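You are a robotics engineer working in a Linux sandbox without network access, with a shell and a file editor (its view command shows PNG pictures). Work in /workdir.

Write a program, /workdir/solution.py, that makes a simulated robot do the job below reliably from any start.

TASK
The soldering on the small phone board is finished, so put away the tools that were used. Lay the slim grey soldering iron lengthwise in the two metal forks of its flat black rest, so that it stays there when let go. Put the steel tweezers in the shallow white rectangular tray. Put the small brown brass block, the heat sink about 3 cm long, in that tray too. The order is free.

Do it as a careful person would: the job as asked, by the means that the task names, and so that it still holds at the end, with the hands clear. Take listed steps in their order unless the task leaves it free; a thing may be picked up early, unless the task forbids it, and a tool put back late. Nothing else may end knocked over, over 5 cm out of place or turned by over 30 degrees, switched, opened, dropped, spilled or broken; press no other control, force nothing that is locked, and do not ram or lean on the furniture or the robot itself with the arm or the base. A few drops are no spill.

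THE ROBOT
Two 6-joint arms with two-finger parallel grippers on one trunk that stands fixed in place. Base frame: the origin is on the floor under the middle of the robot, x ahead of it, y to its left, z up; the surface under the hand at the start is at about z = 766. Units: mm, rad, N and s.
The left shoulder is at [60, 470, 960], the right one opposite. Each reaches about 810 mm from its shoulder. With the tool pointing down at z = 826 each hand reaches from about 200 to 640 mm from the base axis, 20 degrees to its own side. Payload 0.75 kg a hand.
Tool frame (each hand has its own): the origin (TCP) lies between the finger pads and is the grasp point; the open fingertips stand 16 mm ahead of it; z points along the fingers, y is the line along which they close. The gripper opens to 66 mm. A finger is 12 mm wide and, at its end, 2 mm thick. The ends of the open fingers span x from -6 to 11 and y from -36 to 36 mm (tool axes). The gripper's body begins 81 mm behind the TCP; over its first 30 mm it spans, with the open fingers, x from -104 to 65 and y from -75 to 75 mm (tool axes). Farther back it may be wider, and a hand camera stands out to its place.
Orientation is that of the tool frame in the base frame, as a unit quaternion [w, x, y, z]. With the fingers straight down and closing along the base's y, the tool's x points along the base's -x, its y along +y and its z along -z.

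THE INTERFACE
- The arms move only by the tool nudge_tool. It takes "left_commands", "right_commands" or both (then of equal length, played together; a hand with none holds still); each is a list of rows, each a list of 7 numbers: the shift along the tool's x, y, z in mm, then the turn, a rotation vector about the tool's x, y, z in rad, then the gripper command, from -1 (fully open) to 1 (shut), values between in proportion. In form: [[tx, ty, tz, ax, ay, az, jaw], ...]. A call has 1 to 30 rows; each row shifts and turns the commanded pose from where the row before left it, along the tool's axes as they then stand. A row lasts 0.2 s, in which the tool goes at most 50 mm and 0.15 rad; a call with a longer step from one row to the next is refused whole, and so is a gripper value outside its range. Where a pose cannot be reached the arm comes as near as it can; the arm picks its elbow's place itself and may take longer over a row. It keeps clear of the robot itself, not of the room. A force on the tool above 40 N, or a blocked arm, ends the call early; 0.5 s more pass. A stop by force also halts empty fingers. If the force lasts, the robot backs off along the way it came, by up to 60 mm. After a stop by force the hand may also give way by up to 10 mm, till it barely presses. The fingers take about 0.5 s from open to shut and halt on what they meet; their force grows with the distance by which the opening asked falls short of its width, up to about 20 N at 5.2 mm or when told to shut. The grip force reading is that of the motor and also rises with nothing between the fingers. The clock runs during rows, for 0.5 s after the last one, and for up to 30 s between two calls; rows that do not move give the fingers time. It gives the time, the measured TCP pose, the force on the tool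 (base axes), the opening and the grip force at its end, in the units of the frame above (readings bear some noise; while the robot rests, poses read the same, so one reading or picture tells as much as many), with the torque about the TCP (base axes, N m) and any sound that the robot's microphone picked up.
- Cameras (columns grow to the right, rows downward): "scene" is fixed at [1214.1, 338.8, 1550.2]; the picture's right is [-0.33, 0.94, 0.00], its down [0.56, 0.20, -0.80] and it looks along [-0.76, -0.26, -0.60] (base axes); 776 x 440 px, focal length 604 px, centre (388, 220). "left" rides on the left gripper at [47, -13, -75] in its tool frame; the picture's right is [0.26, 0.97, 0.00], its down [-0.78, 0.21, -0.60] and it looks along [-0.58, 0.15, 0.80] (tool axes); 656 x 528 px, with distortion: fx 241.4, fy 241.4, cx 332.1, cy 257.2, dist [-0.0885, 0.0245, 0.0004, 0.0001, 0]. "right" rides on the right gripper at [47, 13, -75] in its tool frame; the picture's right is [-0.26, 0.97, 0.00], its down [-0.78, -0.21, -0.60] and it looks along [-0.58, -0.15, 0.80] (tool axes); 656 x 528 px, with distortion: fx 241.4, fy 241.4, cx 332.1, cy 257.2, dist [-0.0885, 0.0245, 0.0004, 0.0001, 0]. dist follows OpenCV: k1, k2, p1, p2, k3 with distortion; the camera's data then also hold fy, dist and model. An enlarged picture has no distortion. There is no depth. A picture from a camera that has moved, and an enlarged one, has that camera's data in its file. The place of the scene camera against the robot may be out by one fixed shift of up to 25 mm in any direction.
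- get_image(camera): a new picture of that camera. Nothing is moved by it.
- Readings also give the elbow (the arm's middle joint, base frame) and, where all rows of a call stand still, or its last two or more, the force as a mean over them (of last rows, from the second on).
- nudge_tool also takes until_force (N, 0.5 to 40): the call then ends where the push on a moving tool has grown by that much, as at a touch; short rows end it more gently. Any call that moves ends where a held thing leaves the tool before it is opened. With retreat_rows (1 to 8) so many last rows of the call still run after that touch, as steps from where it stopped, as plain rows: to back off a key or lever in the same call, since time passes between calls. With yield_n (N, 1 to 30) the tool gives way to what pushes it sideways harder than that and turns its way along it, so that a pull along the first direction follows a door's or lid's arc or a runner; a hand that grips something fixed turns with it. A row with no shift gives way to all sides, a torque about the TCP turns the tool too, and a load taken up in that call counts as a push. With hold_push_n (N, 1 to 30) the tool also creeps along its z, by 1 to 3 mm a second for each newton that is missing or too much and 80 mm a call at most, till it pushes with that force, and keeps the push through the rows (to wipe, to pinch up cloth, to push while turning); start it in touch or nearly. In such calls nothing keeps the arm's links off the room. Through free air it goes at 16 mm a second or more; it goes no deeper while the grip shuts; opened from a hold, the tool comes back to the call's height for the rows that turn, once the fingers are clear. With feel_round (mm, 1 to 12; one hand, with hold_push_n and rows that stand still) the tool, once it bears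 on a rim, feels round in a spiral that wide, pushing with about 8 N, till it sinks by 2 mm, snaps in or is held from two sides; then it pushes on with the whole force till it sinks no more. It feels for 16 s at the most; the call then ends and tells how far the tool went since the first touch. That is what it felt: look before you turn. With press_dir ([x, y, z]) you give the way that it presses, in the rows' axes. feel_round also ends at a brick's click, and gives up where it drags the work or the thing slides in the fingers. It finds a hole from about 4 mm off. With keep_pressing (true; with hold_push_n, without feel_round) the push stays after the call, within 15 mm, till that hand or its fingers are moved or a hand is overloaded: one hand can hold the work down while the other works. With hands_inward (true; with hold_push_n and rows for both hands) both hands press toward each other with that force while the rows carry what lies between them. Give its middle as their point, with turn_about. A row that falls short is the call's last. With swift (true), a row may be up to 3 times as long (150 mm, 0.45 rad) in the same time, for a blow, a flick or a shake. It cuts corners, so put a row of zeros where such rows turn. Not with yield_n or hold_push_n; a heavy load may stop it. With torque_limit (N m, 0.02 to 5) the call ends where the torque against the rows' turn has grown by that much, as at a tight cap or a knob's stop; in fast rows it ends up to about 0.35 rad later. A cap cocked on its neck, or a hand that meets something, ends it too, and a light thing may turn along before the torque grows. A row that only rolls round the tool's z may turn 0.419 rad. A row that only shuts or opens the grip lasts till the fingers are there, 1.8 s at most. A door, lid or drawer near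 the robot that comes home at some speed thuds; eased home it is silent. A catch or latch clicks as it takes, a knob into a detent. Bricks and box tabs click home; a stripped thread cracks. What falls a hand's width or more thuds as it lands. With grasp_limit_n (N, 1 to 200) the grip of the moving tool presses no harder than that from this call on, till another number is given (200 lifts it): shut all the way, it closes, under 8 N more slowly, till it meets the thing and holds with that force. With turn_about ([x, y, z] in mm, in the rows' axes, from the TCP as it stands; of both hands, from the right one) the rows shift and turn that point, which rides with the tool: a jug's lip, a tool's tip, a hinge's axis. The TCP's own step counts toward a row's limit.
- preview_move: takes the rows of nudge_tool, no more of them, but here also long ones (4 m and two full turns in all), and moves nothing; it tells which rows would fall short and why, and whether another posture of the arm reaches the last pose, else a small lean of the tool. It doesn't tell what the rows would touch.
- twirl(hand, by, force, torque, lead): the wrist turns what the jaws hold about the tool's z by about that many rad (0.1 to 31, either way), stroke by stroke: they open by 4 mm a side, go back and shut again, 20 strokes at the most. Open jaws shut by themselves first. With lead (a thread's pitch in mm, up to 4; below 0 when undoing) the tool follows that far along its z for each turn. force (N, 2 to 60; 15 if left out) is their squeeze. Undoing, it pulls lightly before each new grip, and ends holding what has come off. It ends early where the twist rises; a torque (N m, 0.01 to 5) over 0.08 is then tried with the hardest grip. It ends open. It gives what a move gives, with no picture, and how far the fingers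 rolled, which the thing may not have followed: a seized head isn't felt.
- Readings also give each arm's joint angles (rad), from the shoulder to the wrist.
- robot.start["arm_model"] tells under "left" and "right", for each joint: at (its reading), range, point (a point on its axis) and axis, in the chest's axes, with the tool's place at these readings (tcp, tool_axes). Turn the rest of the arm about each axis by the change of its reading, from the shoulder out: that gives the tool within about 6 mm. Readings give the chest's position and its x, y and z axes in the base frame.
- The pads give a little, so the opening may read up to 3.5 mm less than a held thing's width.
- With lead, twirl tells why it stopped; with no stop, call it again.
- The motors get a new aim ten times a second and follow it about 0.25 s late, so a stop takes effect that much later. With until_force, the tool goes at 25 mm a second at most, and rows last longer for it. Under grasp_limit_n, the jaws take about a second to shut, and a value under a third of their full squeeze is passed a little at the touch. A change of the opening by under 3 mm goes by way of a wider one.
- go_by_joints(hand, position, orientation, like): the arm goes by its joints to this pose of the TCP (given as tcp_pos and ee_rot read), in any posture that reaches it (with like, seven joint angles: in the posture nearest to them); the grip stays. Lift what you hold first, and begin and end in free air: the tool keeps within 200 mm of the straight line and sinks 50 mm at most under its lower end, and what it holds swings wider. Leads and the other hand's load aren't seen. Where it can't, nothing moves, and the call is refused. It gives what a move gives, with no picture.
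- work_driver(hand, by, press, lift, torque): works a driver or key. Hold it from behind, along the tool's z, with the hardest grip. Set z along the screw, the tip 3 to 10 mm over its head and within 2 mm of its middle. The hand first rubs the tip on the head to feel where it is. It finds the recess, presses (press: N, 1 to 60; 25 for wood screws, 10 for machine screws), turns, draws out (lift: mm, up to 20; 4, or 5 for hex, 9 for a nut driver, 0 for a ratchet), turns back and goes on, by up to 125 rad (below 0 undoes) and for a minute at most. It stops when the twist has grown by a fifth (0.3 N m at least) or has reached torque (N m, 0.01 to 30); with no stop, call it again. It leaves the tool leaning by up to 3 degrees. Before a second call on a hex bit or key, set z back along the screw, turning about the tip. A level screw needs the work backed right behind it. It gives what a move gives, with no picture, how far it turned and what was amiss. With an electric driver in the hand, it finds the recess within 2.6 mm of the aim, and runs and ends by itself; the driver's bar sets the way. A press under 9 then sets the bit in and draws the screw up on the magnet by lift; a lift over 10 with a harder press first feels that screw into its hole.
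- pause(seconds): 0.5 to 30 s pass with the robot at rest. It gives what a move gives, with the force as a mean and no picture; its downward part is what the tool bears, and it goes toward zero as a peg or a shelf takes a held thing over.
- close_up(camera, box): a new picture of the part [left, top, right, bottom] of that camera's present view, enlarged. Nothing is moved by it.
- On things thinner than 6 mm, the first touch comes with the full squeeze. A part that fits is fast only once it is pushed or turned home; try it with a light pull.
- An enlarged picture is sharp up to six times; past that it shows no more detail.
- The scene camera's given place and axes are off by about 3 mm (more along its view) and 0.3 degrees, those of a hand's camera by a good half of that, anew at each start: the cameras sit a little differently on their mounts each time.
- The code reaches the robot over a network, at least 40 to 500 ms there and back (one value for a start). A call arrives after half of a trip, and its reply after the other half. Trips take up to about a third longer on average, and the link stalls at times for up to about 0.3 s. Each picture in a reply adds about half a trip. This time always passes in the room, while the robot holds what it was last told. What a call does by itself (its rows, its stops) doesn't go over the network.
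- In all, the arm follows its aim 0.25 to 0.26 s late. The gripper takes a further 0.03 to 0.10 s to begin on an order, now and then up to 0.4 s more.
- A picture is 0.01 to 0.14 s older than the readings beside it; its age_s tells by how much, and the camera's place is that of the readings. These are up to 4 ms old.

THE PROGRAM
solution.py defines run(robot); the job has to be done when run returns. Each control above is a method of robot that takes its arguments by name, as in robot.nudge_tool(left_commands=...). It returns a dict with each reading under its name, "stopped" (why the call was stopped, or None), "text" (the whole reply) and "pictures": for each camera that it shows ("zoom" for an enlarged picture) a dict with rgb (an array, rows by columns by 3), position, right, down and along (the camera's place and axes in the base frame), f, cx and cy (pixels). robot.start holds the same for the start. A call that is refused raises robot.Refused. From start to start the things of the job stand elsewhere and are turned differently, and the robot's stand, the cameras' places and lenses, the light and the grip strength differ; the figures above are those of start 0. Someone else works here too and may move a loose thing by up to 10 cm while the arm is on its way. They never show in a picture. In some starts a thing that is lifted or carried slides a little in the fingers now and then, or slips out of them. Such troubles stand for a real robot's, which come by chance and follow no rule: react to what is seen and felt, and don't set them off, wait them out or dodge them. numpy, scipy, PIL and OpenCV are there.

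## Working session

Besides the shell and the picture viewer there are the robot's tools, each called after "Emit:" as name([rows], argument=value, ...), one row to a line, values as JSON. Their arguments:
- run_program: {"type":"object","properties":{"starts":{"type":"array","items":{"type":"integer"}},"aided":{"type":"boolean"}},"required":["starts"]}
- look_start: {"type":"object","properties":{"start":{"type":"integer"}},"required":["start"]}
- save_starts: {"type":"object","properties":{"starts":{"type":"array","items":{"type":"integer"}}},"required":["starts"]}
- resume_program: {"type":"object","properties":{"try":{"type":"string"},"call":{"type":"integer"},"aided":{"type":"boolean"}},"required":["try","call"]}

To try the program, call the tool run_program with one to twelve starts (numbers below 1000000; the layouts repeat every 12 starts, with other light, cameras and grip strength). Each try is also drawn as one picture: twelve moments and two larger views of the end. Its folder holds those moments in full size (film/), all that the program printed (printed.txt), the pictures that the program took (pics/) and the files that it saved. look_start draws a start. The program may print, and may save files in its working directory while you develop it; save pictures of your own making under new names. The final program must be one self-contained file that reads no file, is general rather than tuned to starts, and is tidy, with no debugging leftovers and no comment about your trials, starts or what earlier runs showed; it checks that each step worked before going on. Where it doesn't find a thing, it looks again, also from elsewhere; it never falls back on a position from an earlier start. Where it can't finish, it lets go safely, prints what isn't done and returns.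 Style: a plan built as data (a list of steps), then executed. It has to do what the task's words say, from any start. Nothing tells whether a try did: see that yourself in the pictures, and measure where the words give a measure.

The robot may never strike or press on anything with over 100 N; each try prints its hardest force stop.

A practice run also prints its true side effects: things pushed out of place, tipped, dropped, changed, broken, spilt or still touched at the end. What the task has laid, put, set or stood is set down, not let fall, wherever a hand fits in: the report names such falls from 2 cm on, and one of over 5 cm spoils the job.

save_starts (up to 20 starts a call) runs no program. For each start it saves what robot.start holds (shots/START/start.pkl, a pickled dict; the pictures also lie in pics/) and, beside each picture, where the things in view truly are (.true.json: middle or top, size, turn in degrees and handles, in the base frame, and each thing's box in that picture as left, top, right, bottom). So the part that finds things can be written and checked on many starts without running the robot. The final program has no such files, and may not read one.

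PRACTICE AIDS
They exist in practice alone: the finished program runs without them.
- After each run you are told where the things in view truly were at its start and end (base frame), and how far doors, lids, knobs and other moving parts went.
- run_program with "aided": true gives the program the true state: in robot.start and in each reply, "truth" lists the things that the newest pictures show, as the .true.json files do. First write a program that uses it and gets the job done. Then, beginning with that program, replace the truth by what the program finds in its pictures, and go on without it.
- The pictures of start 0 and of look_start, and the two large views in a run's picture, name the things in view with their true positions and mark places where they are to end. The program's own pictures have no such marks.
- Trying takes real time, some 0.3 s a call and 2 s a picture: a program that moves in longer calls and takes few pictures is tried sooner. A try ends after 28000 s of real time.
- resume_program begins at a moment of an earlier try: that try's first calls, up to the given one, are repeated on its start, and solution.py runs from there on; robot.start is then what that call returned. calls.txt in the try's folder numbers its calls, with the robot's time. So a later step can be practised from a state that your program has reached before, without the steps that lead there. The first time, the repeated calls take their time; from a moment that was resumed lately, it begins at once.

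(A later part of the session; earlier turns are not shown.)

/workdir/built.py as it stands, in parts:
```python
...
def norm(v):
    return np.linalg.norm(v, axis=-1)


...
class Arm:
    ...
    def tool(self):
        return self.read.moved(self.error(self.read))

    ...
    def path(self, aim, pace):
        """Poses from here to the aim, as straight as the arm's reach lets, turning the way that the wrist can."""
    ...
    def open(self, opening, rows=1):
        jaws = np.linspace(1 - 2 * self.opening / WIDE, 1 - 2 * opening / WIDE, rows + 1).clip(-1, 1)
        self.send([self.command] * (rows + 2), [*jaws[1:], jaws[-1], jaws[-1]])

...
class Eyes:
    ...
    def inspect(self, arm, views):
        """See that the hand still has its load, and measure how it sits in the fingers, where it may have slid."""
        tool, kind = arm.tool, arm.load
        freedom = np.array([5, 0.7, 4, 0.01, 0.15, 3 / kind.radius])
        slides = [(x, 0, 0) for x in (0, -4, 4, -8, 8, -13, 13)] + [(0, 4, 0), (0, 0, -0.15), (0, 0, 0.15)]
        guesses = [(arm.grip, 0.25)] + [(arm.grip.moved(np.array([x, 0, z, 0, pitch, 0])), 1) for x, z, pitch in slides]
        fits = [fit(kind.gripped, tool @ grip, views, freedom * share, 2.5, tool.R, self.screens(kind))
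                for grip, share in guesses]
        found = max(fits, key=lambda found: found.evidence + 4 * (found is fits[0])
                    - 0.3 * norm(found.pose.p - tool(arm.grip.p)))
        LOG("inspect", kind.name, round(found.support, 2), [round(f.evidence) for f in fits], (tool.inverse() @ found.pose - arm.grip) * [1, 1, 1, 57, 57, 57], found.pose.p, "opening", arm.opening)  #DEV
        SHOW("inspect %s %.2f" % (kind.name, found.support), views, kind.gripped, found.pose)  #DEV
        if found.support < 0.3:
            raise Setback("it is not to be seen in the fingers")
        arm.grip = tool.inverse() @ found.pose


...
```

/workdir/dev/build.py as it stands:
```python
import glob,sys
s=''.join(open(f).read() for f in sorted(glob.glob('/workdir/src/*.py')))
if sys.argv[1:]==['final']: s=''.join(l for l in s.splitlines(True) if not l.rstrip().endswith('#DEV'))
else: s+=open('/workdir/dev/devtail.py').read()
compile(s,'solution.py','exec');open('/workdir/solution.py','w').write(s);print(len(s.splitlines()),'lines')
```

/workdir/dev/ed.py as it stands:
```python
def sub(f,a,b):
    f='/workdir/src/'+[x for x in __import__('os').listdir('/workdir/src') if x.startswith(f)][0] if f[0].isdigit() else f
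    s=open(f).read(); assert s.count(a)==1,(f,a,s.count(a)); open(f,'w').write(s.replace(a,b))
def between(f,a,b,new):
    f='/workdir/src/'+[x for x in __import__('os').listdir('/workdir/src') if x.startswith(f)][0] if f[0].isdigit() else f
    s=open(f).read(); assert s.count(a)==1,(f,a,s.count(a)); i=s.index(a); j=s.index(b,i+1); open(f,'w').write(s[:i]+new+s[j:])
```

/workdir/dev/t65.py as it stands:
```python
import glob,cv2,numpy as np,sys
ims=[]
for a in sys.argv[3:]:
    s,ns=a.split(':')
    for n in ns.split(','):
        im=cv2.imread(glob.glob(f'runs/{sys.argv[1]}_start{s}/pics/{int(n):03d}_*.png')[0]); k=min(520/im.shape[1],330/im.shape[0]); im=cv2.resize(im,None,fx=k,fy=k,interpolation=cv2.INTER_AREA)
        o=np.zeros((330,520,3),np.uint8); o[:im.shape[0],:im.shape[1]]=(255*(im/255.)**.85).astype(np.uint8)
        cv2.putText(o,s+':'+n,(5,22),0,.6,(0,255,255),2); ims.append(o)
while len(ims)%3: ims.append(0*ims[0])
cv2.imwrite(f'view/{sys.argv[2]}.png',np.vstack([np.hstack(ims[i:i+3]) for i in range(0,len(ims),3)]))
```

```bash
cd /workdir && python3 - <<'E'
import glob,re,collections,os
T=collections.defaultdict(list)
for f in sorted(glob.glob('runs/0*/printed.txt')):
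    run=int(f[5:8]); m=re.search(r'start(\d+)',f)
    if run<19 or not m: continue
    s=int(m[1]); t=open(f).read()
    if 'one:' not in t: continue
    lg=f[:-11]+'log.txt'
    if os.path.exists(lg) and 'FAULT' in open(lg).read(): continue
    n=len(re.findall(r'heat sink, at \w+: it (?:slipped|is not to be)',t))
    T[s%12].append(f'{s}'+'*'*n)
for k in sorted(T): print(k,' '.join(T[k]))
E
python3 dev/t65.py 045 a 1050:158,168,169 1051:$(ls runs/045_start1051/pics/*.png | sed 's#.*/##' | awk -F'[_.]' '{n[NR]=$1; t[NR]=$2} END{for(i=30;i<NR;i++) if(t[i]=="zoom"&&t[i+1]=="zoom"){print n[i-2]+0 "," n[i-1]+0 "," n[i]+0; exit}}')
```

```text
0 108 1008 1020 252* 1044 1056
1 1009 1021 1033 1045 1057
2 110 1010** 1022 1046 1058
3 99 111 1011* 1023 267 1023 1047 1059
4 100 112 1000 1012 280 280 1036 1048
5 101 1001 1013 245 1037 1049
6 102 114 1002** 1014 1038* 1050* 1050*
7 1003 1015 1039 1051*
8 104 1004 1016 212 1028 1040 1052
9 117 1005 1017 1041 1053 1053
10 118 1006 1018 1042 1054
11 107 119 1007 1019* 1019 1019 1043 1055
```

View /workdir/view/a.png

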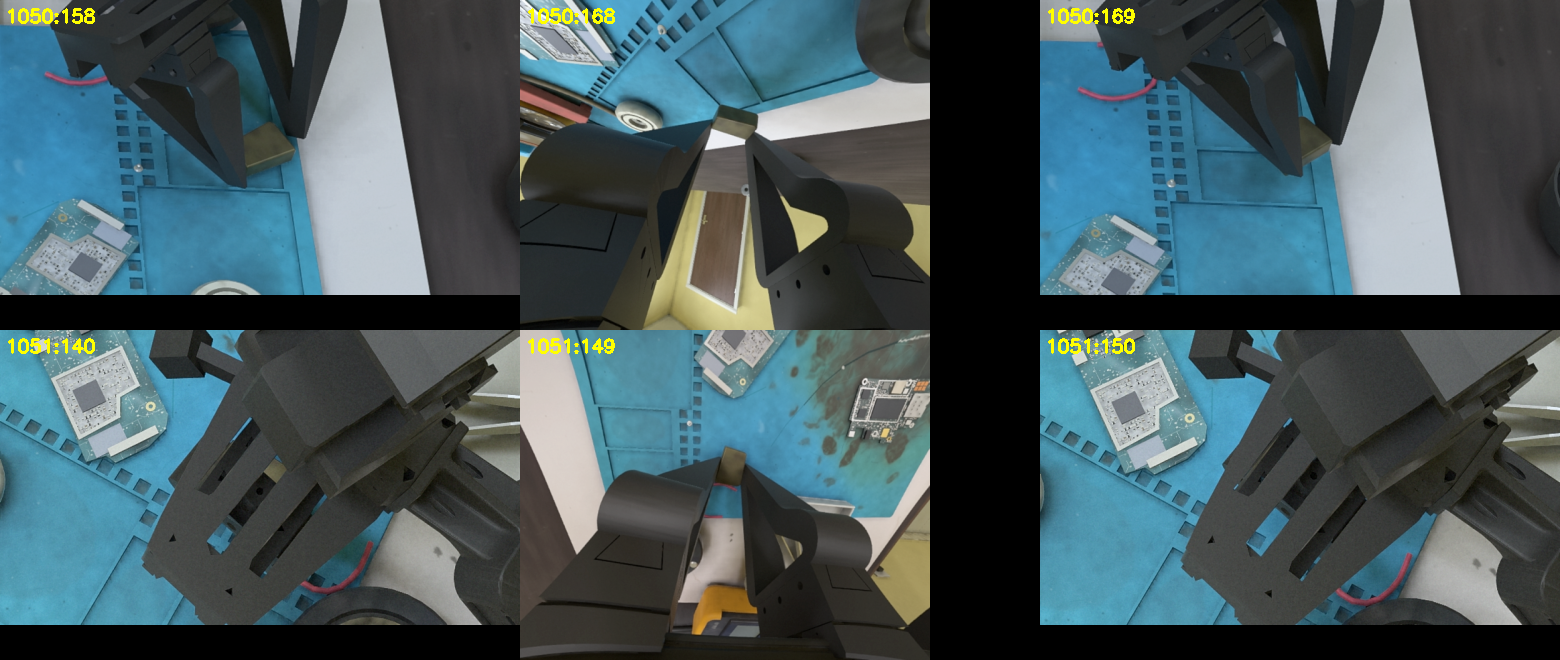

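```bash
cd /workdir/dev && python3 - <<'E'
from ed import *
sub('60','''                    - 0.3 * norm(found.pose.p - tool(arm.grip.p)))
''','''                    - 0.3 * norm(found.pose(kind.points) - tool(arm.grip(kind.points))).max())
''')
E
cd .. && python3 dev/build.py
```

```text
1600 lines
```

Emit:
run_program(starts=[402,414,426,438,450,462], aided=true)

```text
start 402: the program ran to its end; ended at 417 s after 190 calls; force stops 0; side effects: none; picture: runs/047_start402/film.png
truly, at the start (base frame, mm): soldering iron middle [416.0, -37.0, 776.0], turned -23.0 degrees; iron rest top [497.0, -49.0, 804.0], turned 153.0 degrees; steel tweezers middle [461.0, 149.0, 775.0], turned 173.0 degrees; parts tray top [510.0, 220.0, 770.0], turned -92.0 degrees; brass heat sink middle [674.0, 128.0, 774.0], turned -158.0 degrees; hot air wand middle [432.0, 381.0, 902.0], turned -96.0 degrees; red test plug middle [430.0, 332.0, 811.0], turned -99.0 degrees; black test plug middle [421.0, 342.0, 805.0], turned -99.0 degrees; meter range dial middle [474.0, 343.0, 802.0], turned to -0.0 degrees (shut -120.0, open 120.0); meter max button middle [508.0, 312.0, 802.0], slid to -0.0 (shut 0.0, open 2.0); meter hold button middle [516.0, 363.0, 798.0], slid to -0.0 (shut 0.0, open 2.0); multimeter middle [507.0, 336.0, 781.0], turned -99.0 degrees; iron temperature knob middle [401.0, 463.0, 849.0], turned to 0.0 degrees (shut -120.0, open 120.0); parts tray middle [510.0, 220.0, 774.0], turned -90.0 degrees; tweezer leaf middle [452.0, 151.0, 775.0], turned to -0.0 degrees (shut 0.0, open 10.0); iron switch middle [404.0, 461.0, 801.0], slid to -0.0 (shut 0.0, open 12.0)
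truly, at the end (base frame, mm): soldering iron middle [482.0, -40.0, 807.0], turned -111.0 degrees; iron rest top [497.0, -49.0, 803.0], turned 153.0 degrees; steel tweezers middle [512.0, 224.0, 775.0], turned -149.0 degrees; parts tray top [510.0, 220.0, 770.0], turned -92.0 degrees; brass heat sink middle [518.0, 246.0, 774.0], turned -67.0 degrees; hot air wand middle [432.0, 381.0, 902.0], turned -96.0 degrees; red test plug middle [430.0, 332.0, 811.0], turned -99.0 degrees; glue cap middle [384.0, -259.0, 767.0], turned -93.0 degrees; black test plug middle [421.0, 342.0, 805.0], turned -99.0 degrees; glue tube middle [442.0, -262.0, 775.0], turned -93.0 degrees; cable tag middle [445.0, -245.0, 762.0], turned -90.0 degrees; gold usb-c plug middle [438.0, -297.0, 763.0], turned -96.0 degrees; iron temperature knob middle [401.0, 463.0, 849.0], turned to 0.0 degrees (shut -120.0, open 120.0); charging port board middle [442.0, -318.0, 760.0], turned -90.0 degrees; black usb-c plug middle [461.0, -238.0, 763.0], turned -86.0 degrees; meter range dial middle [474.0, 343.0, 802.0], turned to -0.0 degrees (shut -120.0, open 120.0)
truly, parts that move: meter range dial turns from -120 (shut) to 120 (open) degrees: -0 at the start, -0 to -0 on the way, -0 at the end; meter max button slides from 0 (shut) to 2 (open) mm: -0 at the start, -0 to -0 on the way, -0 at the end; meter hold button slides from 0 (shut) to 2 (open) mm: -0 at the start, -0 to -0 on the way, -0 at the end; iron temperature knob turns from -120 (shut) to 120 (open) degrees: 0 at the start, 0 to 0 on the way, 0 at the end; tweezer leaf turns from 0 (shut) to 10 (open) degrees: -0 at the start, -0 to 10.5 on the way, -0 at the end; iron switch slides from 0 (shut) to 12 (open) mm: -0 at the start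, -0 to -0 on the way, -0 at the end; uv torch button slides from 0 (shut) to 2 (open) mm: -0 at the start, -0 to -0 on the way, -0 at the end
Setback with the heat sink, at approach: no heat sink in the place last seen
Done: the soldering iron into the iron rest
Done: the tweezers into the tray
Done: the heat sink into the tray

start 414: the program ran to its end; ended at 363 s after 162 calls; force stops 0; side effects: none; picture: runs/047_start414/film.png
truly, at the start (base frame, mm): soldering iron middle [416.0, -37.0, 776.0], turned -23.0 degrees; iron rest top [497.0, -49.0, 804.0], turned 153.0 degrees; steel tweezers middle [461.0, 148.0, 775.0], turned 173.0 degrees; parts tray top [510.0, 220.0, 770.0], turned -92.0 degrees; brass heat sink middle [674.0, 128.0, 774.0], turned -158.0 degrees; hot air wand middle [432.0, 381.0, 902.0], turned -96.0 degrees; glue cap middle [384.0, -259.0, 767.0], turned -93.0 degrees; round opening pick middle [495.0, -150.0, 770.0], turned -90.0 degrees; red test plug middle [431.0, 332.0, 811.0], turned -99.0 degrees; dirty usb cable middle [504.0, -117.0, 771.0]; cable tag middle [445.0, -245.0, 762.0], turned -90.0 degrees; glue tube middle [442.0, -262.0, 775.0], turned -93.0 degrees; iron rest middle [509.0, -55.0, 801.0], turned -117.0 degrees; black usb-c plug middle [461.0, -238.0, 763.0], turned -86.0 degrees; red backing film middle [515.0, -140.0, 770.0], turned -90.0 degrees; black test plug middle [421.0, 342.0, 805.0], turned -99.0 degrees
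truly, at the end (base frame, mm): soldering iron middle [482.0, -38.0, 807.0], turned -117.0 degrees; iron rest top [497.0, -49.0, 804.0], turned 153.0 degrees; steel tweezers middle [517.0, 217.0, 775.0], turned 151.0 degrees; parts tray top [510.0, 218.0, 770.0], turned -92.0 degrees; brass heat sink middle [494.0, 253.0, 773.0], turned -89.0 degrees; hot air wand middle [432.0, 381.0, 902.0], turned -96.0 degrees; red test plug middle [431.0, 332.0, 811.0], turned -99.0 degrees; black test plug middle [421.0, 342.0, 805.0], turned -99.0 degrees; glue cap middle [384.0, -259.0, 767.0], turned -93.0 degrees; glue tube middle [442.0, -262.0, 775.0], turned -93.0 degrees; meter range dial middle [474.0, 343.0, 802.0], turned to -0.0 degrees (shut -120.0, open 120.0); gold usb-c plug middle [438.0, -297.0, 763.0], turned -96.0 degrees; black usb-c plug middle [461.0, -238.0, 763.0], turned -86.0 degrees; charging port board middle [442.0, -318.0, 760.0], turned -90.0 degrees; meter max button middle [508.0, 312.0, 802.0], slid to -0.0 (shut 0.0, open 2.0); blue bit holder middle [496.0, -239.0, 763.0], turned -71.0 degrees
truly, parts that move: iron temperature knob turns from -120 (shut) to 120 (open) degrees: 0 at the start, 0 to 0 on the way, 0 at the end; tweezer leaf turns from 0 (shut) to 10 (open) degrees: -0 at the start, -0 to 10.5 on the way, -0 at the end; meter max button slides from 0 (shut) to 2 (open) mm: -0 at the start, -0 to -0 on the way, -0 at the end; meter range dial turns from -120 (shut) to 120 (open) degrees: -0 at the start, -0 to -0 on the way, -0 at the end; uv torch button slides from 0 (shut) to 2 (open) mm: -0 at the start, -0 to -0 on the way, -0 at the end; meter hold button slides from 0 (shut) to 2 (open) mm: -0 at the start, -0 to -0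 on the way, -0 at the end
Done: the soldering iron into the iron rest
Done: the tweezers into the tray
Done: the heat sink into the tray

start 426: the program ran to its end; ended at 374 s after 173 calls; force stops 3, the hardest at 40 N; side effects: none; picture: runs/047_start426/film.png
truly, at the start (base frame, mm): soldering iron middle [416.0, -37.0, 776.0], turned -23.0 degrees; iron rest top [497.0, -49.0, 804.0], turned 153.0 degrees; steel tweezers middle [461.0, 148.0, 775.0], turned 173.0 degrees; parts tray top [510.0, 220.0, 770.0], turned -92.0 degrees; brass heat sink middle [674.0, 128.0, 774.0], turned -158.0 degrees; hot air wand middle [432.0, 381.0, 902.0], turned -96.0 degrees; red test plug middle [431.0, 332.0, 811.0], turned -99.0 degrees; glue cap middle [384.0, -259.0, 767.0], turned -93.0 degrees; tweezer leaf middle [452.0, 150.0, 775.0], turned to -0.0 degrees (shut 0.0, open 10.0); black test plug middle [421.0, 342.0, 805.0], turned -99.0 degrees; round opening pick middle [495.0, -150.0, 770.0], turned -90.0 degrees; dirty usb cable middle [504.0, -117.0, 771.0]; cable tag middle [445.0, -245.0, 762.0], turned -90.0 degrees; glue tube middle [442.0, -262.0, 775.0], turned -93.0 degrees; iron rest middle [509.0, -55.0, 801.0], turned -117.0 degrees; black usb-c plug middle [461.0, -238.0, 763.0], turned -86.0 degrees
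truly, at the end (base frame, mm): soldering iron middle [482.0, -39.0, 807.0], turned -112.0 degrees; iron rest top [497.0, -49.0, 804.0], turned 153.0 degrees; steel tweezers middle [516.0, 219.0, 775.0], turned 150.0 degrees; parts tray top [510.0, 220.0, 770.0], turned -91.0 degrees; brass heat sink middle [528.0, 189.0, 776.0], turned -104.0 degrees; hot air wand middle [432.0, 381.0, 902.0], turned -96.0 degrees; glue cap middle [384.0, -259.0, 767.0], turned -93.0 degrees; red test plug middle [431.0, 332.0, 811.0], turned -99.0 degrees; black test plug middle [421.0, 342.0, 805.0], turned -99.0 degrees; glue tube middle [442.0, -262.0, 775.0], turned -93.0 degrees; gold usb-c plug middle [438.0, -297.0, 763.0], turned -96.0 degrees; charging port board middle [442.0, -318.0, 760.0], turned -90.0 degrees; black usb-c plug middle [461.0, -238.0, 763.0], turned -86.0 degrees; meter range dial middle [474.0, 343.0, 802.0], turned to -0.0 degrees (shut -120.0, open 120.0); sim holder middle [450.0, 74.0, 772.0], turned -83.0 degrees; meter max button middle [508.0, 312.0, 802.0], slid to -0.0 (shut 0.0, open 2.0)
truly, parts that move: tweezer leaf turns from 0 (shut) to 10 (open) degrees: -0 at the start, -0 to 9.4 on the way, -0 at the end; iron temperature knob turns from -120 (shut) to 120 (open) degrees: 0 at the start, 0 to 0 on the way, 0 at the end; meter range dial turns from -120 (shut) to 120 (open) degrees: -0 at the start, -0 to -0 on the way, -0 at the end; meter max button slides from 0 (shut) to 2 (open) mm: -0 at the start, -0 to -0 on the way, -0 at the end; uv torch button slides from 0 (shut) to 2 (open) mm: -0 at the start, -0 to -0 on the way, -0 at the end
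Done: the soldering iron into the iron rest
Done: the tweezers into the tray
Done: the heat sink into the tray

start 438: the program ran to its end; ended at 360 s after 162 calls; force stops 3, the hardest at 40 N; side effects: none; picture: runs/047_start438/film.png
truly, at the start (base frame, mm): soldering iron middle [416.0, -37.0, 776.0], turned -23.0 degrees; iron rest top [497.0, -49.0, 804.0], turned 153.0 degrees; steel tweezers middle [461.0, 149.0, 775.0], turned 173.0 degrees; parts tray top [510.0, 220.0, 770.0], turned -92.0 degrees; brass heat sink middle [674.0, 128.0, 774.0], turned -158.0 degrees; hot air wand middle [432.0, 381.0, 902.0], turned -96.0 degrees; red test plug middle [430.0, 332.0, 811.0], turned -99.0 degrees; black test plug middle [421.0, 342.0, 805.0], turned -99.0 degrees; meter range dial middle [474.0, 343.0, 802.0], turned to -0.0 degrees (shut -120.0, open 120.0); meter max button middle [508.0, 312.0, 802.0], slid to -0.0 (shut 0.0, open 2.0); iron temperature knob middle [401.0, 463.0, 849.0], turned to 0.0 degrees (shut -120.0, open 120.0); iron rest middle [509.0, -55.0, 801.0], turned -117.0 degrees; dirty usb cable middle [504.0, -117.0, 771.0]; round opening pick middle [495.0, -150.0, 770.0], turned -90.0 degrees; meter hold button middle [516.0, 363.0, 798.0], slid to -0.0 (shut 0.0, open 2.0); red backing film middle [515.0, -140.0, 770.0], turned -90.0 degrees
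truly, at the end (base frame, mm): soldering iron middle [482.0, -40.0, 807.0], turned -111.0 degrees; iron rest top [497.0, -49.0, 804.0], turned 153.0 degrees; steel tweezers middle [511.0, 225.0, 775.0], turned -149.0 degrees; parts tray top [509.0, 222.0, 770.0], turned -92.0 degrees; brass heat sink middle [517.0, 251.0, 774.0], turned -69.0 degrees; hot air wand middle [432.0, 381.0, 902.0], turned -96.0 degrees; red test plug middle [430.0, 332.0, 811.0], turned -99.0 degrees; black test plug middle [421.0, 342.0, 805.0], turned -99.0 degrees; glue cap middle [384.0, -259.0, 767.0], turned -93.0 degrees; iron temperature knob middle [401.0, 463.0, 849.0], turned to 0.0 degrees (shut -120.0, open 120.0); glue tube middle [442.0, -262.0, 775.0], turned -93.0 degrees; meter range dial middle [474.0, 343.0, 802.0], turned to -0.0 degrees (shut -120.0, open 120.0); gold usb-c plug middle [438.0, -297.0, 763.0], turned -96.0 degrees; black usb-c plug middle [461.0, -238.0, 763.0], turned -86.0 degrees; meter max button middle [508.0, 312.0, 802.0], slid to -0.0 (shut 0.0, open 2.0); charging port board middle [442.0, -318.0, 760.0], turned -90.0 degrees
truly, parts that move: meter range dial turns from -120 (shut) to 120 (open) degrees: -0 at the start, -0 to -0 on the way, -0 at the end; meter max button slides from 0 (shut) to 2 (open) mm: -0 at the start, -0 to -0 on the way, -0 at the end; iron temperature knob turns from -120 (shut) to 120 (open) degrees: 0 at the start, 0 to 0 on the way, 0 at the end; meter hold button slides from 0 (shut) to 2 (open) mm: -0 at the start, -0 to -0 on the way, -0 at the end; tweezer leaf turns from 0 (shut) to 10 (open) degrees: -0 at the start, -0 to 10.5 on the way, -0 at the end; uv torch button slides from 0 (shut) to 2 (open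) mm: -0 at the start, -0 to -0 on the way, -0 at the end; iron switch slides from 0 (shut) to 12 (open) mm: -0 at the start, -0 to -0 on the way, -0 at the end
Done: the soldering iron into the iron rest
Done: the tweezers into the tray
Done: the heat sink into the tray

start 450: the program ran to its end; ended at 523 s after 224 calls; force stops 0; side effects: none; picture: runs/047_start450/film.png
truly, at the start (base frame, mm): soldering iron middle [416.0, -37.0, 776.0], turned -23.0 degrees; iron rest top [497.0, -49.0, 804.0], turned 153.0 degrees; steel tweezers middle [461.0, 149.0, 775.0], turned 173.0 degrees; parts tray top [510.0, 220.0, 770.0], turned -92.0 degrees; brass heat sink middle [674.0, 128.0, 774.0], turned -158.0 degrees; hot air wand middle [432.0, 381.0, 902.0], turned -96.0 degrees; red test plug middle [430.0, 332.0, 811.0], turned -99.0 degrees; black test plug middle [421.0, 342.0, 805.0], turned -99.0 degrees; meter range dial middle [474.0, 343.0, 802.0], turned to -0.0 degrees (shut -120.0, open 120.0); meter max button middle [508.0, 312.0, 802.0], slid to -0.0 (shut 0.0, open 2.0); meter hold button middle [516.0, 363.0, 798.0], slid to -0.0 (shut 0.0, open 2.0); iron temperature knob middle [401.0, 463.0, 849.0], turned to 0.0 degrees (shut -120.0, open 120.0); multimeter middle [507.0, 336.0, 781.0], turned -99.0 degrees; parts tray middle [510.0, 220.0, 774.0], turned -90.0 degrees; tweezer leaf middle [452.0, 151.0, 775.0], turned to -0.0 degrees (shut 0.0, open 10.0); iron switch middle [404.0, 461.0, 801.0], slid to -0.0 (shut 0.0, open 12.0)
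truly, at the end (base frame, mm): soldering iron middle [482.0, -40.0, 807.0], turned -111.0 degrees; iron rest top [497.0, -49.0, 804.0], turned 153.0 degrees; steel tweezers middle [516.0, 219.0, 775.0], turned 150.0 degrees; parts tray top [510.0, 220.0, 770.0], turned -92.0 degrees; brass heat sink middle [527.0, 193.0, 779.0], turned -83.0 degrees; hot air wand middle [432.0, 381.0, 902.0], turned -96.0 degrees; glue cap middle [384.0, -259.0, 767.0], turned -93.0 degrees; red test plug middle [430.0, 332.0, 811.0], turned -99.0 degrees; black test plug middle [421.0, 342.0, 805.0], turned -99.0 degrees; glue tube middle [442.0, -262.0, 775.0], turned -93.0 degrees; gold usb-c plug middle [438.0, -297.0, 763.0], turned -96.0 degrees; charging port board middle [442.0, -318.0, 760.0], turned -90.0 degrees; black usb-c plug middle [461.0, -238.0, 763.0], turned -86.0 degrees; meter range dial middle [474.0, 343.0, 802.0], turned to -0.0 degrees (shut -120.0, open 120.0); sim holder middle [450.0, 74.0, 772.0], turned -83.0 degrees; blue bit holder middle [496.0, -239.0, 763.0], turned -71.0 degrees
truly, parts that move: meter range dial turns from -120 (shut) to 120 (open) degrees: -0 at the start, -0 to -0 on the way, -0 at the end; meter max button slides from 0 (shut) to 2 (open) mm: -0 at the start, -0 to -0 on the way, -0 at the end; meter hold button slides from 0 (shut) to 2 (open) mm: -0 at the start, -0 to -0 on the way, -0 at the end; iron temperature knob turns from -120 (shut) to 120 (open) degrees: 0 at the start, 0 to 0 on the way, 0 at the end; tweezer leaf turns from 0 (shut) to 10 (open) degrees: -0 at the start, -0 to 10.5 on the way, -0 at the end; iron switch slides from 0 (shut) to 12 (open) mm: -0 at the start, -0 to -0 on the way, -0 at the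 end; air flow knob turns from -120 (shut) to 120 (open) degrees: -120 at the start, -120 to -120 on the way, -120 at the end; uv torch button slides from 0 (shut) to 2 (open) mm: -0 at the start, -0 to -0 on the way, -0 at the end
Setback with the heat sink, at carry: it slipped out of the fingers
Done: the soldering iron into the iron rest
Done: the tweezers into the tray
Done: the heat sink into the tray

start 462: the program ran to its end; ended at 357 s after 162 calls; force stops 0; side effects: none; picture: runs/047_start462/film.png
truly, at the start (base frame, mm): soldering iron middle [416.0, -37.0, 776.0], turned -23.0 degrees; iron rest top [497.0, -49.0, 804.0], turned 153.0 degrees; steel tweezers middle [461.0, 148.0, 775.0], turned 173.0 degrees; parts tray top [510.0, 220.0, 770.0], turned -92.0 degrees; brass heat sink middle [674.0, 128.0, 774.0], turned -158.0 degrees; iron rest middle [509.0, -55.0, 801.0], turned -117.0 degrees; dirty usb cable middle [504.0, -117.0, 771.0]; round opening pick middle [495.0, -150.0, 770.0], turned -90.0 degrees; red backing film middle [515.0, -140.0, 770.0], turned -90.0 degrees; sim holder middle [450.0, 74.0, 772.0], turned -83.0 degrees; glue cap middle [384.0, -259.0, 767.0], turned -93.0 degrees; beige usb cable middle [415.0, -142.0, 706.0]; cable tag middle [445.0, -245.0, 762.0], turned -90.0 degrees; phone main board middle [472.0, 82.0, 771.0], turned -83.0 degrees; black usb-c plug middle [461.0, -238.0, 763.0], turned -86.0 degrees; glue tube middle [442.0, -262.0, 775.0], turned -93.0 degrees
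truly, at the end (base frame, mm): soldering iron middle [481.0, -40.0, 807.0], turned -110.0 degrees; iron rest top [497.0, -49.0, 804.0], turned 153.0 degrees; steel tweezers middle [514.0, 221.0, 775.0], turned -151.0 degrees; parts tray top [510.0, 219.0, 770.0], turned -92.0 degrees; brass heat sink middle [520.0, 246.0, 774.0], turned -74.0 degrees; hot air wand middle [432.0, 381.0, 902.0], turned -96.0 degrees; red test plug middle [431.0, 332.0, 811.0], turned -99.0 degrees; glue cap middle [384.0, -259.0, 767.0], turned -93.0 degrees; black test plug middle [421.0, 342.0, 805.0], turned -99.0 degrees; glue tube middle [442.0, -262.0, 775.0], turned -93.0 degrees; gold usb-c plug middle [438.0, -297.0, 763.0], turned -96.0 degrees; charging port board middle [442.0, -318.0, 760.0], turned -90.0 degrees; black usb-c plug middle [461.0, -238.0, 763.0], turned -86.0 degrees; meter range dial middle [474.0, 343.0, 802.0], turned to -0.0 degrees (shut -120.0, open 120.0); meter max button middle [508.0, 312.0, 802.0], slid to -0.0 (shut 0.0, open 2.0); blue bit holder middle [496.0, -239.0, 763.0], turned -71.0 degrees
truly, parts that move: iron temperature knob turns from -120 (shut) to 120 (open) degrees: 0 at the start, 0 to 0 on the way, 0 at the end; tweezer leaf turns from 0 (shut) to 10 (open) degrees: -0 at the start, -0 to 10.5 on the way, -0 at the end; meter range dial turns from -120 (shut) to 120 (open) degrees: -0 at the start, -0 to -0 on the way, -0 at the end; meter max button slides from 0 (shut) to 2 (open) mm: -0 at the start, -0 to -0 on the way, -0 at the end; uv torch button slides from 0 (shut) to 2 (open) mm: -0 at the start, -0 to -0 on the way, -0 at the end; meter hold button slides from 0 (shut) to 2 (open) mm: -0 at the start, -0 to -0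 on the way, -0 at the end
Done: the soldering iron into the iron rest
Done: the tweezers into the tray
Done: the heat sink into the tray
```

```bash
cd /workdir && cp dev/final_d.py solution.py; for d in runs/047_*; do echo == $d; sed -n '/choose_grasp heat/,$p' $d/log.txt | grep " grasp left\| grasp right\|at grasp\|closed\|inspect\|SETBACK\|STOP" | sed 's/(\([0-9-]* \)\{10\}[0-9-]*)//; s/ q \[.*//; s/(the readings.*//; s/; the commanded.*//' | cut -c1-150; done
```

```text
== runs/047_start402
109 239s grasp left ((0.5 5 0) [1. 0. 0.] 25. 2.4 2. [0. 0. 0.]) 34.249 [658.88 135.85 789.58] yaw -50 z [ 0.41 -0.5  -0.77] span 588
117 257s SETBACK no heat sink in the place last seen
141 293s grasp left ((0.5 5 0) [1. 0. 0.] 25. 2.4 2. [0. 0. 0.]) 41.527 [643.34  87.52 789.17] yaw -53 z [ 0.43 -0.56 -0.71] span 587
157 341s at grasp [-0.28  0.51 -0.5   0.01 -0.   -0.01]
158 344s closed 23.7
165 356s inspect heat sink 0.66  [ 1.85  0.68 -2.32  0.06  0.87  2.23] [641.93  90.39 779.17] opening 23.7
170 372s inspect heat sink 0.63  [ 0.06  0.04 -0.29  0.    0.55 -0.53] [500.46 257.14 808.97] opening 23.7
175 380s inspect heat sink 0.65  [ 0.2   0.   -0.09  0.    1.07  0.12] [502.66 258.18 786.1 ] opening 23.7
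178 385s inspect heat sink 0.64  [ 0.54  0.02 -0.15  0.   -0.22 -0.68] [504.04 257.2  777.7 ] opening 23.7
== runs/047_start414
109 247s grasp left ((0.5 5 0) [1. 0. 0.] 25. 2.4 2. [0. 0. 0.]) 35.646 [657.37 121.23 789.31] yaw -50 z [ 0.41 -0.49 -0.77] span 586
126 285s at grasp [-0.68 -0.1  -0.69  0.   -0.    0.  ]
127 288s closed 23.7
131 293s inspect heat sink 0.67  [ 0.32  0.06  0.39  0.    0.25 -0.1 ] [657.11 122.53 784.58] opening 23.7
139 312s inspect heat sink 0.6  [ 0.21  0.01 -0.71 -0.    0.31 -0.18] [476.07 248.18 806.77] opening 23.7
144 321s inspect heat sink 0.65  [-0.01  0.01  0.15 -0.    0.72 -0.15] [478.46 246.27 787.91] opening 23.7
148 328s inspect heat sink 0.61  [ 0.31 -0.   -0.07  0.   -1.02 -0.26] [477.96 246.72 777.39] opening 23.7
== runs/047_start426
111 245s grasp left ((0.5 5 0) [1. 0. 0.] 25. 2.4 2. [0. 0. 0.]) 32.735 [655.48 146.74 789.29] yaw -56 z [ 0.36 -0.54 -0.77] span 593
134 292s at grasp [-0.21 -0.3  -0.85 -0.01  0.   -0.  ]
135 295s closed 23.8
137 299s STOP stopped in row 5 (left hand): the force on the tool passed its limit at 40 N 
138 301s STOP stopped in row 6 (left hand): the force on the tool passed its limit at 40 N 
142 306s inspect heat sink 0.69  [-0.65  0.07 -0.93 -0.1  -5.33 -0.26] [659.08 146.66 795.6 ] opening 23.8
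144 311s STOP stopped in row 4 (left hand): the force on the tool passed its limit at 40 N 
148 319s inspect heat sink 0.58  [ 0.43 -0.02 -0.6  -0.    0.12 -0.75] [506.9  210.88 805.98] opening 23.8
153 328s inspect heat sink 0.54  [ 0.02 -0.02 -0.11 -0.    0.05  0.09] [511.9  209.97 789.35] opening 23.8
158 336s inspect heat sink 0.56  [ 1.11 -0.05  0.82  0.12  8.23 -2.03] [510.37 208.98 778.82] opening 23.8
== runs/047_start438
102 234s grasp left ((0.5 5 0) [1. 0. 0.] 25. 2.4 2. [0. 0. 0.]) 34.05 [658.92 115.03 788.93] yaw -42 z [ 0.42 -0.39 -0.82] span 594
113 261s STOP stopped in row 5 (left hand): the force on the tool passed its limit at 40 N 
114 262s STOP stopped in row 5 (left hand): the force on the tool passed its limit at 40 N 
127 283s at grasp [ 0.15 -0.37  1.39 -0.   -0.   -0.  ]
128 286s closed 23.8
132 291s inspect heat sink 0.67  [-1.71  0.42  2.54 -0.04 -1.59  1.25] [661.62 115.42 786.31] opening 23.8
134 297s STOP stopped in row 5 (left hand): the force on the tool passed its limit at 40 N 
138 306s inspect heat sink 0.53  [ 1.22  0.36 -2.51  0.08  1.66  1.43] [500.75 241.33 810.26] opening 23.7
144 317s inspect heat sink 0.66  [ 0.95 -0.18 -3.76 -0.06 -3.2  -0.47] [501.29 237.32 789.89] opening 23.7
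147 323s inspect heat sink 0.61  [-0.29 -0.03  0.68 -0.03 -4.37 -0.65] [504.14 239.25 777.09] opening 23.7
== runs/047_start450
112 265s grasp left ((0.5 5 0) [1. 0. 0.] 25. 2.4 2. [0. 0. 0.]) 30.293 [671.   152.63 789.17] yaw -50 z [ 0.41 -0.49 -0.77] span 586
133 311s at grasp [ 0.1  -0.19  1.04  0.   -0.   -0.  ]
134 314s closed 23.9
138 319s inspect heat sink 0.7  [ 1.28  0.35 -1.53  0.02  2.31 -0.23] [671.03 153.51 788.17] opening 23.9
141 330s STOP stopped in row 18 (left hand): the held thing left the tool
142 333s SETBACK it slipped out of the fingers
166 374s grasp left ((0.5 5 0) [1. 0. 0.] 25. 2.4 2. [0. 0. 0.]) 15.311 [626.08 176.21 797.82] yaw -30 z [ 0.43 -0.25 -0.87] span 553
192 452s at grasp [-0.91 -0.63  0.31 -0.    0.01 -0.  ]
193 455s closed 23.9
199 464s inspect heat sink 0.64  [ 0.81  1.15 -1.54  0.16  2.1  -2.04] [629.46 175.47 790.55] opening 23.9
203 474s inspect heat sink 0.62  [ 0.08  0.05 -0.26  0.   -1.02  0.27] [525.44 220.17 806.93] opening 23.9
207 481s inspect heat sink 0.6  [ 0.12  0.07 -0.07 -0.   -0.8  -0.42] [525.98 217.6  793.52] opening 23.9
210 487s inspect heat sink 0.61  [ 0.06  0.02 -0.    0.   -0.38 -0.07] [526.14 218.05 784.26] opening 23.9
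== runs/047_start462
103 236s grasp left ((0.5 5 0) [1. 0. 0.] 25. 2.4 2. [0. 0. 0.]) 32.245 [660.87 138.66 789.21] yaw -56 z [ 0.36 -0.54 -0.77] span 592
128 282s at grasp [-0.15  0.79 -0.04  0.    0.    0.  ]
129 285s closed 23.8
132 288s inspect heat sink 0.67  [-0.43  0.39 -1.52  0.13 -3.8   1.7 ] [663.09 139.03 786.74] opening 23.8
141 310s inspect heat sink 0.64  [ 1.05  0.14  0.28  0.15  9.7  -1.81] [508.8  257.13 807.56] opening 23.8
144 317s inspect heat sink 0.66  [ 0.16 -0.02 -0.4  -0.01  0.46 -0.23] [507.15 259.18 788.37] opening 23.8
148 324s inspect heat sink 0.55  [ 1.05  0.01 -0.08 -0.   -1.36 -1.31] [507.98 260.22 777.61] opening 23.8
```

```bash
cd /workdir && cmp solution.py dev/final_d.py && echo same && wc -l solution.py && python3 -c "import ast;ast.parse(open('solution.py').read());print('parses')" && grep -nE "truth|open\(|pickle|imwrite|imread|np\.load|np\.save|DEV|TODO|start [0-9]" solution.py | head; grep -nE "^import|^from" solution.py; sed -n 1,40p solution.py
```

```text
same
1499 solution.py
parses
921:                self.open(self.release, rows=4)
929:    def open(self, opening, rows=1):
958:            self.open(WIDE)
1358:        arm.open(hold.width + OPEN_BY)
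1371:        arm.open(0, rows=8)
1373:            arm.open(arm.release, rows=4)
1412:        arm.open(arm.release, rows=8)
1414:            arm.open(0, rows=4)
1496:                arm.open(arm.release, rows=8)
7:from collections import Counter, namedtuple
8:from contextlib import suppress
9:from functools import cached_property, lru_cache, partial
10:from itertools import chain, product
12:import cv2
13:import numpy as np
14:from scipy import sparse
15:from scipy.spatial import KDTree
"""Put away the soldering tools: the iron into its rest, the tweezers and the heat sink into the tray.

The arms' readings are too rough for this, so all is measured in a bench frame: close-ups of the
scene camera give a map of the bench, each hand picture is located against that map, and wire
models of the things are fitted to the pictures' edges. Units are mm and rad.
"""
from collections import Counter, namedtuple
from contextlib import suppress
from functools import cached_property, lru_cache, partial
from itertools import chain, product

import cv2
import numpy as np
from scipy import sparse
from scipy.spatial import KDTree

MAT = 769.5                          # height of the work mat in the bench frame
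AREA = (230, 790, -330, 400)         # the part of the bench that the arms can serve: x0, x1, y0, y1
EX, EY, UP = np.eye(3)
DEG = np.pi / 180


class Setback(Exception):
    """A step did not work; the job that it belongs to may be begun again."""


# ---------------------------------------------------------------- geometry

def norm(v):
    return np.linalg.norm(v, axis=-1)


def unit(v):
    v = np.asarray(v, float)
    return v / np.maximum(norm(v), 1e-9)[..., None]


def turn(vector):
    """The rotation matrix of a rotation vector."""
    return cv2.Rodrigues(np.array(vector, float))[0]
```

```bash
cd /workdir && tail -150 solution.py; grep -n "print(" solution.py
```

```text
        self.tried[job.thing, arm, hold.point, hold.width] += 1

    def approach(self, job):
        """Bring the open fingers down round the thing, by stages, looking again at each."""
        arm, hold, tool = self.grasp
        for other in set(self.arms) - {arm}:
            other.park()
        arm.travel((self.places[job.thing] @ tool).raised(70))
        arm.open(hold.width + OPEN_BY)
        for height, pace, within in ((40, 15, 3.0), (17, 8, 1.2), (4, 5, 1.0)):
            arm.move((self.places[job.thing] @ tool).raised(height), pace, within, strokes=4)
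            self.eyes.confirm(job.thing, self.eyes.look(arm, job.thing))
        goal = self.places[job.thing] @ tool
        arm.move(goal, 3, 0.8, strokes=8)
        if norm(arm.tool.p - goal.p) > 5:
            raise Setback("the fingers do not go down round it")

    def take(self, job):
        """Shut the fingers, lift the thing a little and see how it is held."""
        arm, hold, _ = self.grasp
        grip, arm.release = arm.tool.inverse() @ self.places[job.thing], hold.width + RELEASE_BY
        arm.open(0, rows=8)
        if not EMPTY < arm.opening < hold.width + 5:
            arm.open(arm.release, rows=4)
            raise Setback("the fingers missed it")
        point, across = grip(hold.point), grip.R @ hold.across
        squared = grip.swung(point, np.cross(across, EY) * np.sign(across[1]))
        arm.load, arm.grip = job.thing, Pose(squared.p - point * EY, squared.R)
        self.eyes.forget(job.thing)
        arm.move(arm.tool.raised(14), 4, 4.0)
        self.eyes.inspect(arm, self.eyes.look(arm))

    def hover(self, job, goal):
        """Lift the thing to its carrying height, and bring it over the goal."""
        arm = self.grasp.arm
        for pose in (arm.tool @ arm.grip, goal):
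            arm.move(pose.raised(max(0, MAT + job.height - pose.p[2])) @ arm.grip.inverse(), 16, 4.0)

    def carry(self, job):
        """Choose the berth for the thing as it is held, and bring it over that."""
        arm, hold, _ = self.grasp
        fingers = arm.grip.inverse()(finger_points(hold.width + RELEASE_BY))
        berths = self.berths(job, arm.tool @ arm.grip, np.vstack([job.thing.landing, fingers]))
        cost, self.berth = self.best_berth(job, berths, Grasp(arm, hold, arm.grip.inverse()))
        if cost == np.inf:
            raise Setback("there is no room for it, held as it is")
        self.hover(job, self.places[job.home] @ self.berth)

    def set_down(self, job):
        """Lower the thing into its berth by stages, looking before each at its home and at how it is held."""
        arm = self.grasp.arm
        for height, pace, strokes in ((20 if job.thing.rolls else 14, 6, 4), (4, 4, 3), (0, 3, 3)):
            views = self.eyes.look(arm, job.home)
            self.eyes.inspect(arm, views)
            goal = self.eyes.confirm(job.home, views) @ self.berth
            arm.move(goal.raised(height) @ arm.grip.inverse(), pace, 1.1, strokes)
        if norm((arm.tool @ arm.grip).p - goal.p) > 5:
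            raise Setback(f"it does not go down into the {job.home.name}")

    def let_go(self, job):
        arm = self.grasp.arm
        place = arm.tool @ arm.grip
        arm.open(arm.release, rows=8)
        if arm.opening < arm.release - 3:
            arm.open(0, rows=4)
            raise Setback("the fingers have no room to open")
        self.places[job.thing], arm.load = place, None
        arm.move(arm.tool.raised(40), 7, 5.0)

    def put_back(self, job):
        """Set the thing down where it was taken from."""
        arm, place = self.grasp.arm, self.eyes.former[job.thing]
        with suppress(Setback):
            self.hover(job, place)
        with suppress(Setback):
            for height, pace in ((5, 6), (0, 3)):
                if arm.load:
                    arm.move(place.raised(height) @ arm.grip.inverse(), pace, 1.5, strokes=3)
        if arm.load:
            self.let_go(job)

    def check(self, job):
        """See that the thing has stayed in its home."""
        self.judge(job, self.eyes.look(self.grasp.arm, job.home, job.thing))

    def review(self, job):
        """See, with the hands clear, that the thing is still in its home."""
        for arm in self.arms:
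            arm.park()
        self.judge(job, [self.eyes.scene_around(self.places[job.home](job.home.points * 1.2))])

    def judge(self, job, views):
        home = self.eyes.confirm(job.home, views)
        self.eyes.confirm(job.thing, views, doubt=2.0)
        if len(views) > 1:
            self.eyes.gauge(job.thing, views, lambda pose: job.lies_well(job.thing, home.inverse() @ pose))
        if not self.done(job):
            raise Setback(f"it does not lie well in the {job.home.name}")


# ---------------------------------------------------------------- the plan

JOBS = [Job(IRON, REST, berths_in_forks, lies_in_forks, 70),
        Job(TWEEZERS, TRAY, berths_in_tray, lies_in_tray, 30),
        Job(BLOCK, TRAY, berths_in_tray, lies_in_tray, 38)]
PUT_AWAY = [Worker.choose_grasp, Worker.approach, Worker.take,
            Worker.carry, Worker.set_down, Worker.let_go, Worker.check]
PATIENCE = 5                                            # setbacks after which a job is given up


def steps(jobs, actions):
    return [(action, job) for job in jobs for action in actions]


def make_plan(worker, jobs, setback):
    """The steps to take next, as a list of (action, job); none when the work is over."""
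    if setback or not all(map(worker.knows, jobs)):
        held = filter(worker.holds, JOBS)
        return steps(held, [Worker.put_back]) + steps(jobs[:1], [Worker.look_round]) + steps(jobs, [Worker.find])
    pending = [job for job in jobs if not worker.done(job)]
    return pending and steps(pending, PUT_AWAY) + steps(jobs, [Worker.review])


def execute(worker, plan, setbacks):
    """Take the plan's steps. Gives the setback that ended it early, if any."""
    for action, job in plan:
        try:
            action(worker, job)
        except (Setback, worker.robot.Refused) as setback:
            print(f"Setback with the {job.thing.name}, at {action.__name__}: {setback}")
            setbacks[job] += 1
            return setback
    return None


def run(robot):
    worker, setbacks, setback = Worker(robot), Counter(), None
    for _ in range(2 * PATIENCE * len(JOBS)):
        plan = make_plan(worker, [job for job in JOBS if setbacks[job] < PATIENCE], setback)
        if not plan:
            break
        setback = execute(worker, plan, setbacks)
    execute(worker, steps(filter(worker.holds, JOBS), [Worker.put_back]), setbacks)
    for arm in worker.arms:
        with suppress(Setback):
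            if arm.load:
                arm.open(arm.release, rows=8)
            arm.park()
    for job in JOBS:
        print("Done:" if worker.done(job) else "NOT done:", f"the {job.thing.name} into the {job.home.name}")
1479:            print(f"Setback with the {job.thing.name}, at {action.__name__}: {setback}")
1499:        print("Done:" if worker.done(job) else "NOT done:", f"the {job.thing.name} into the {job.home.name}")
```

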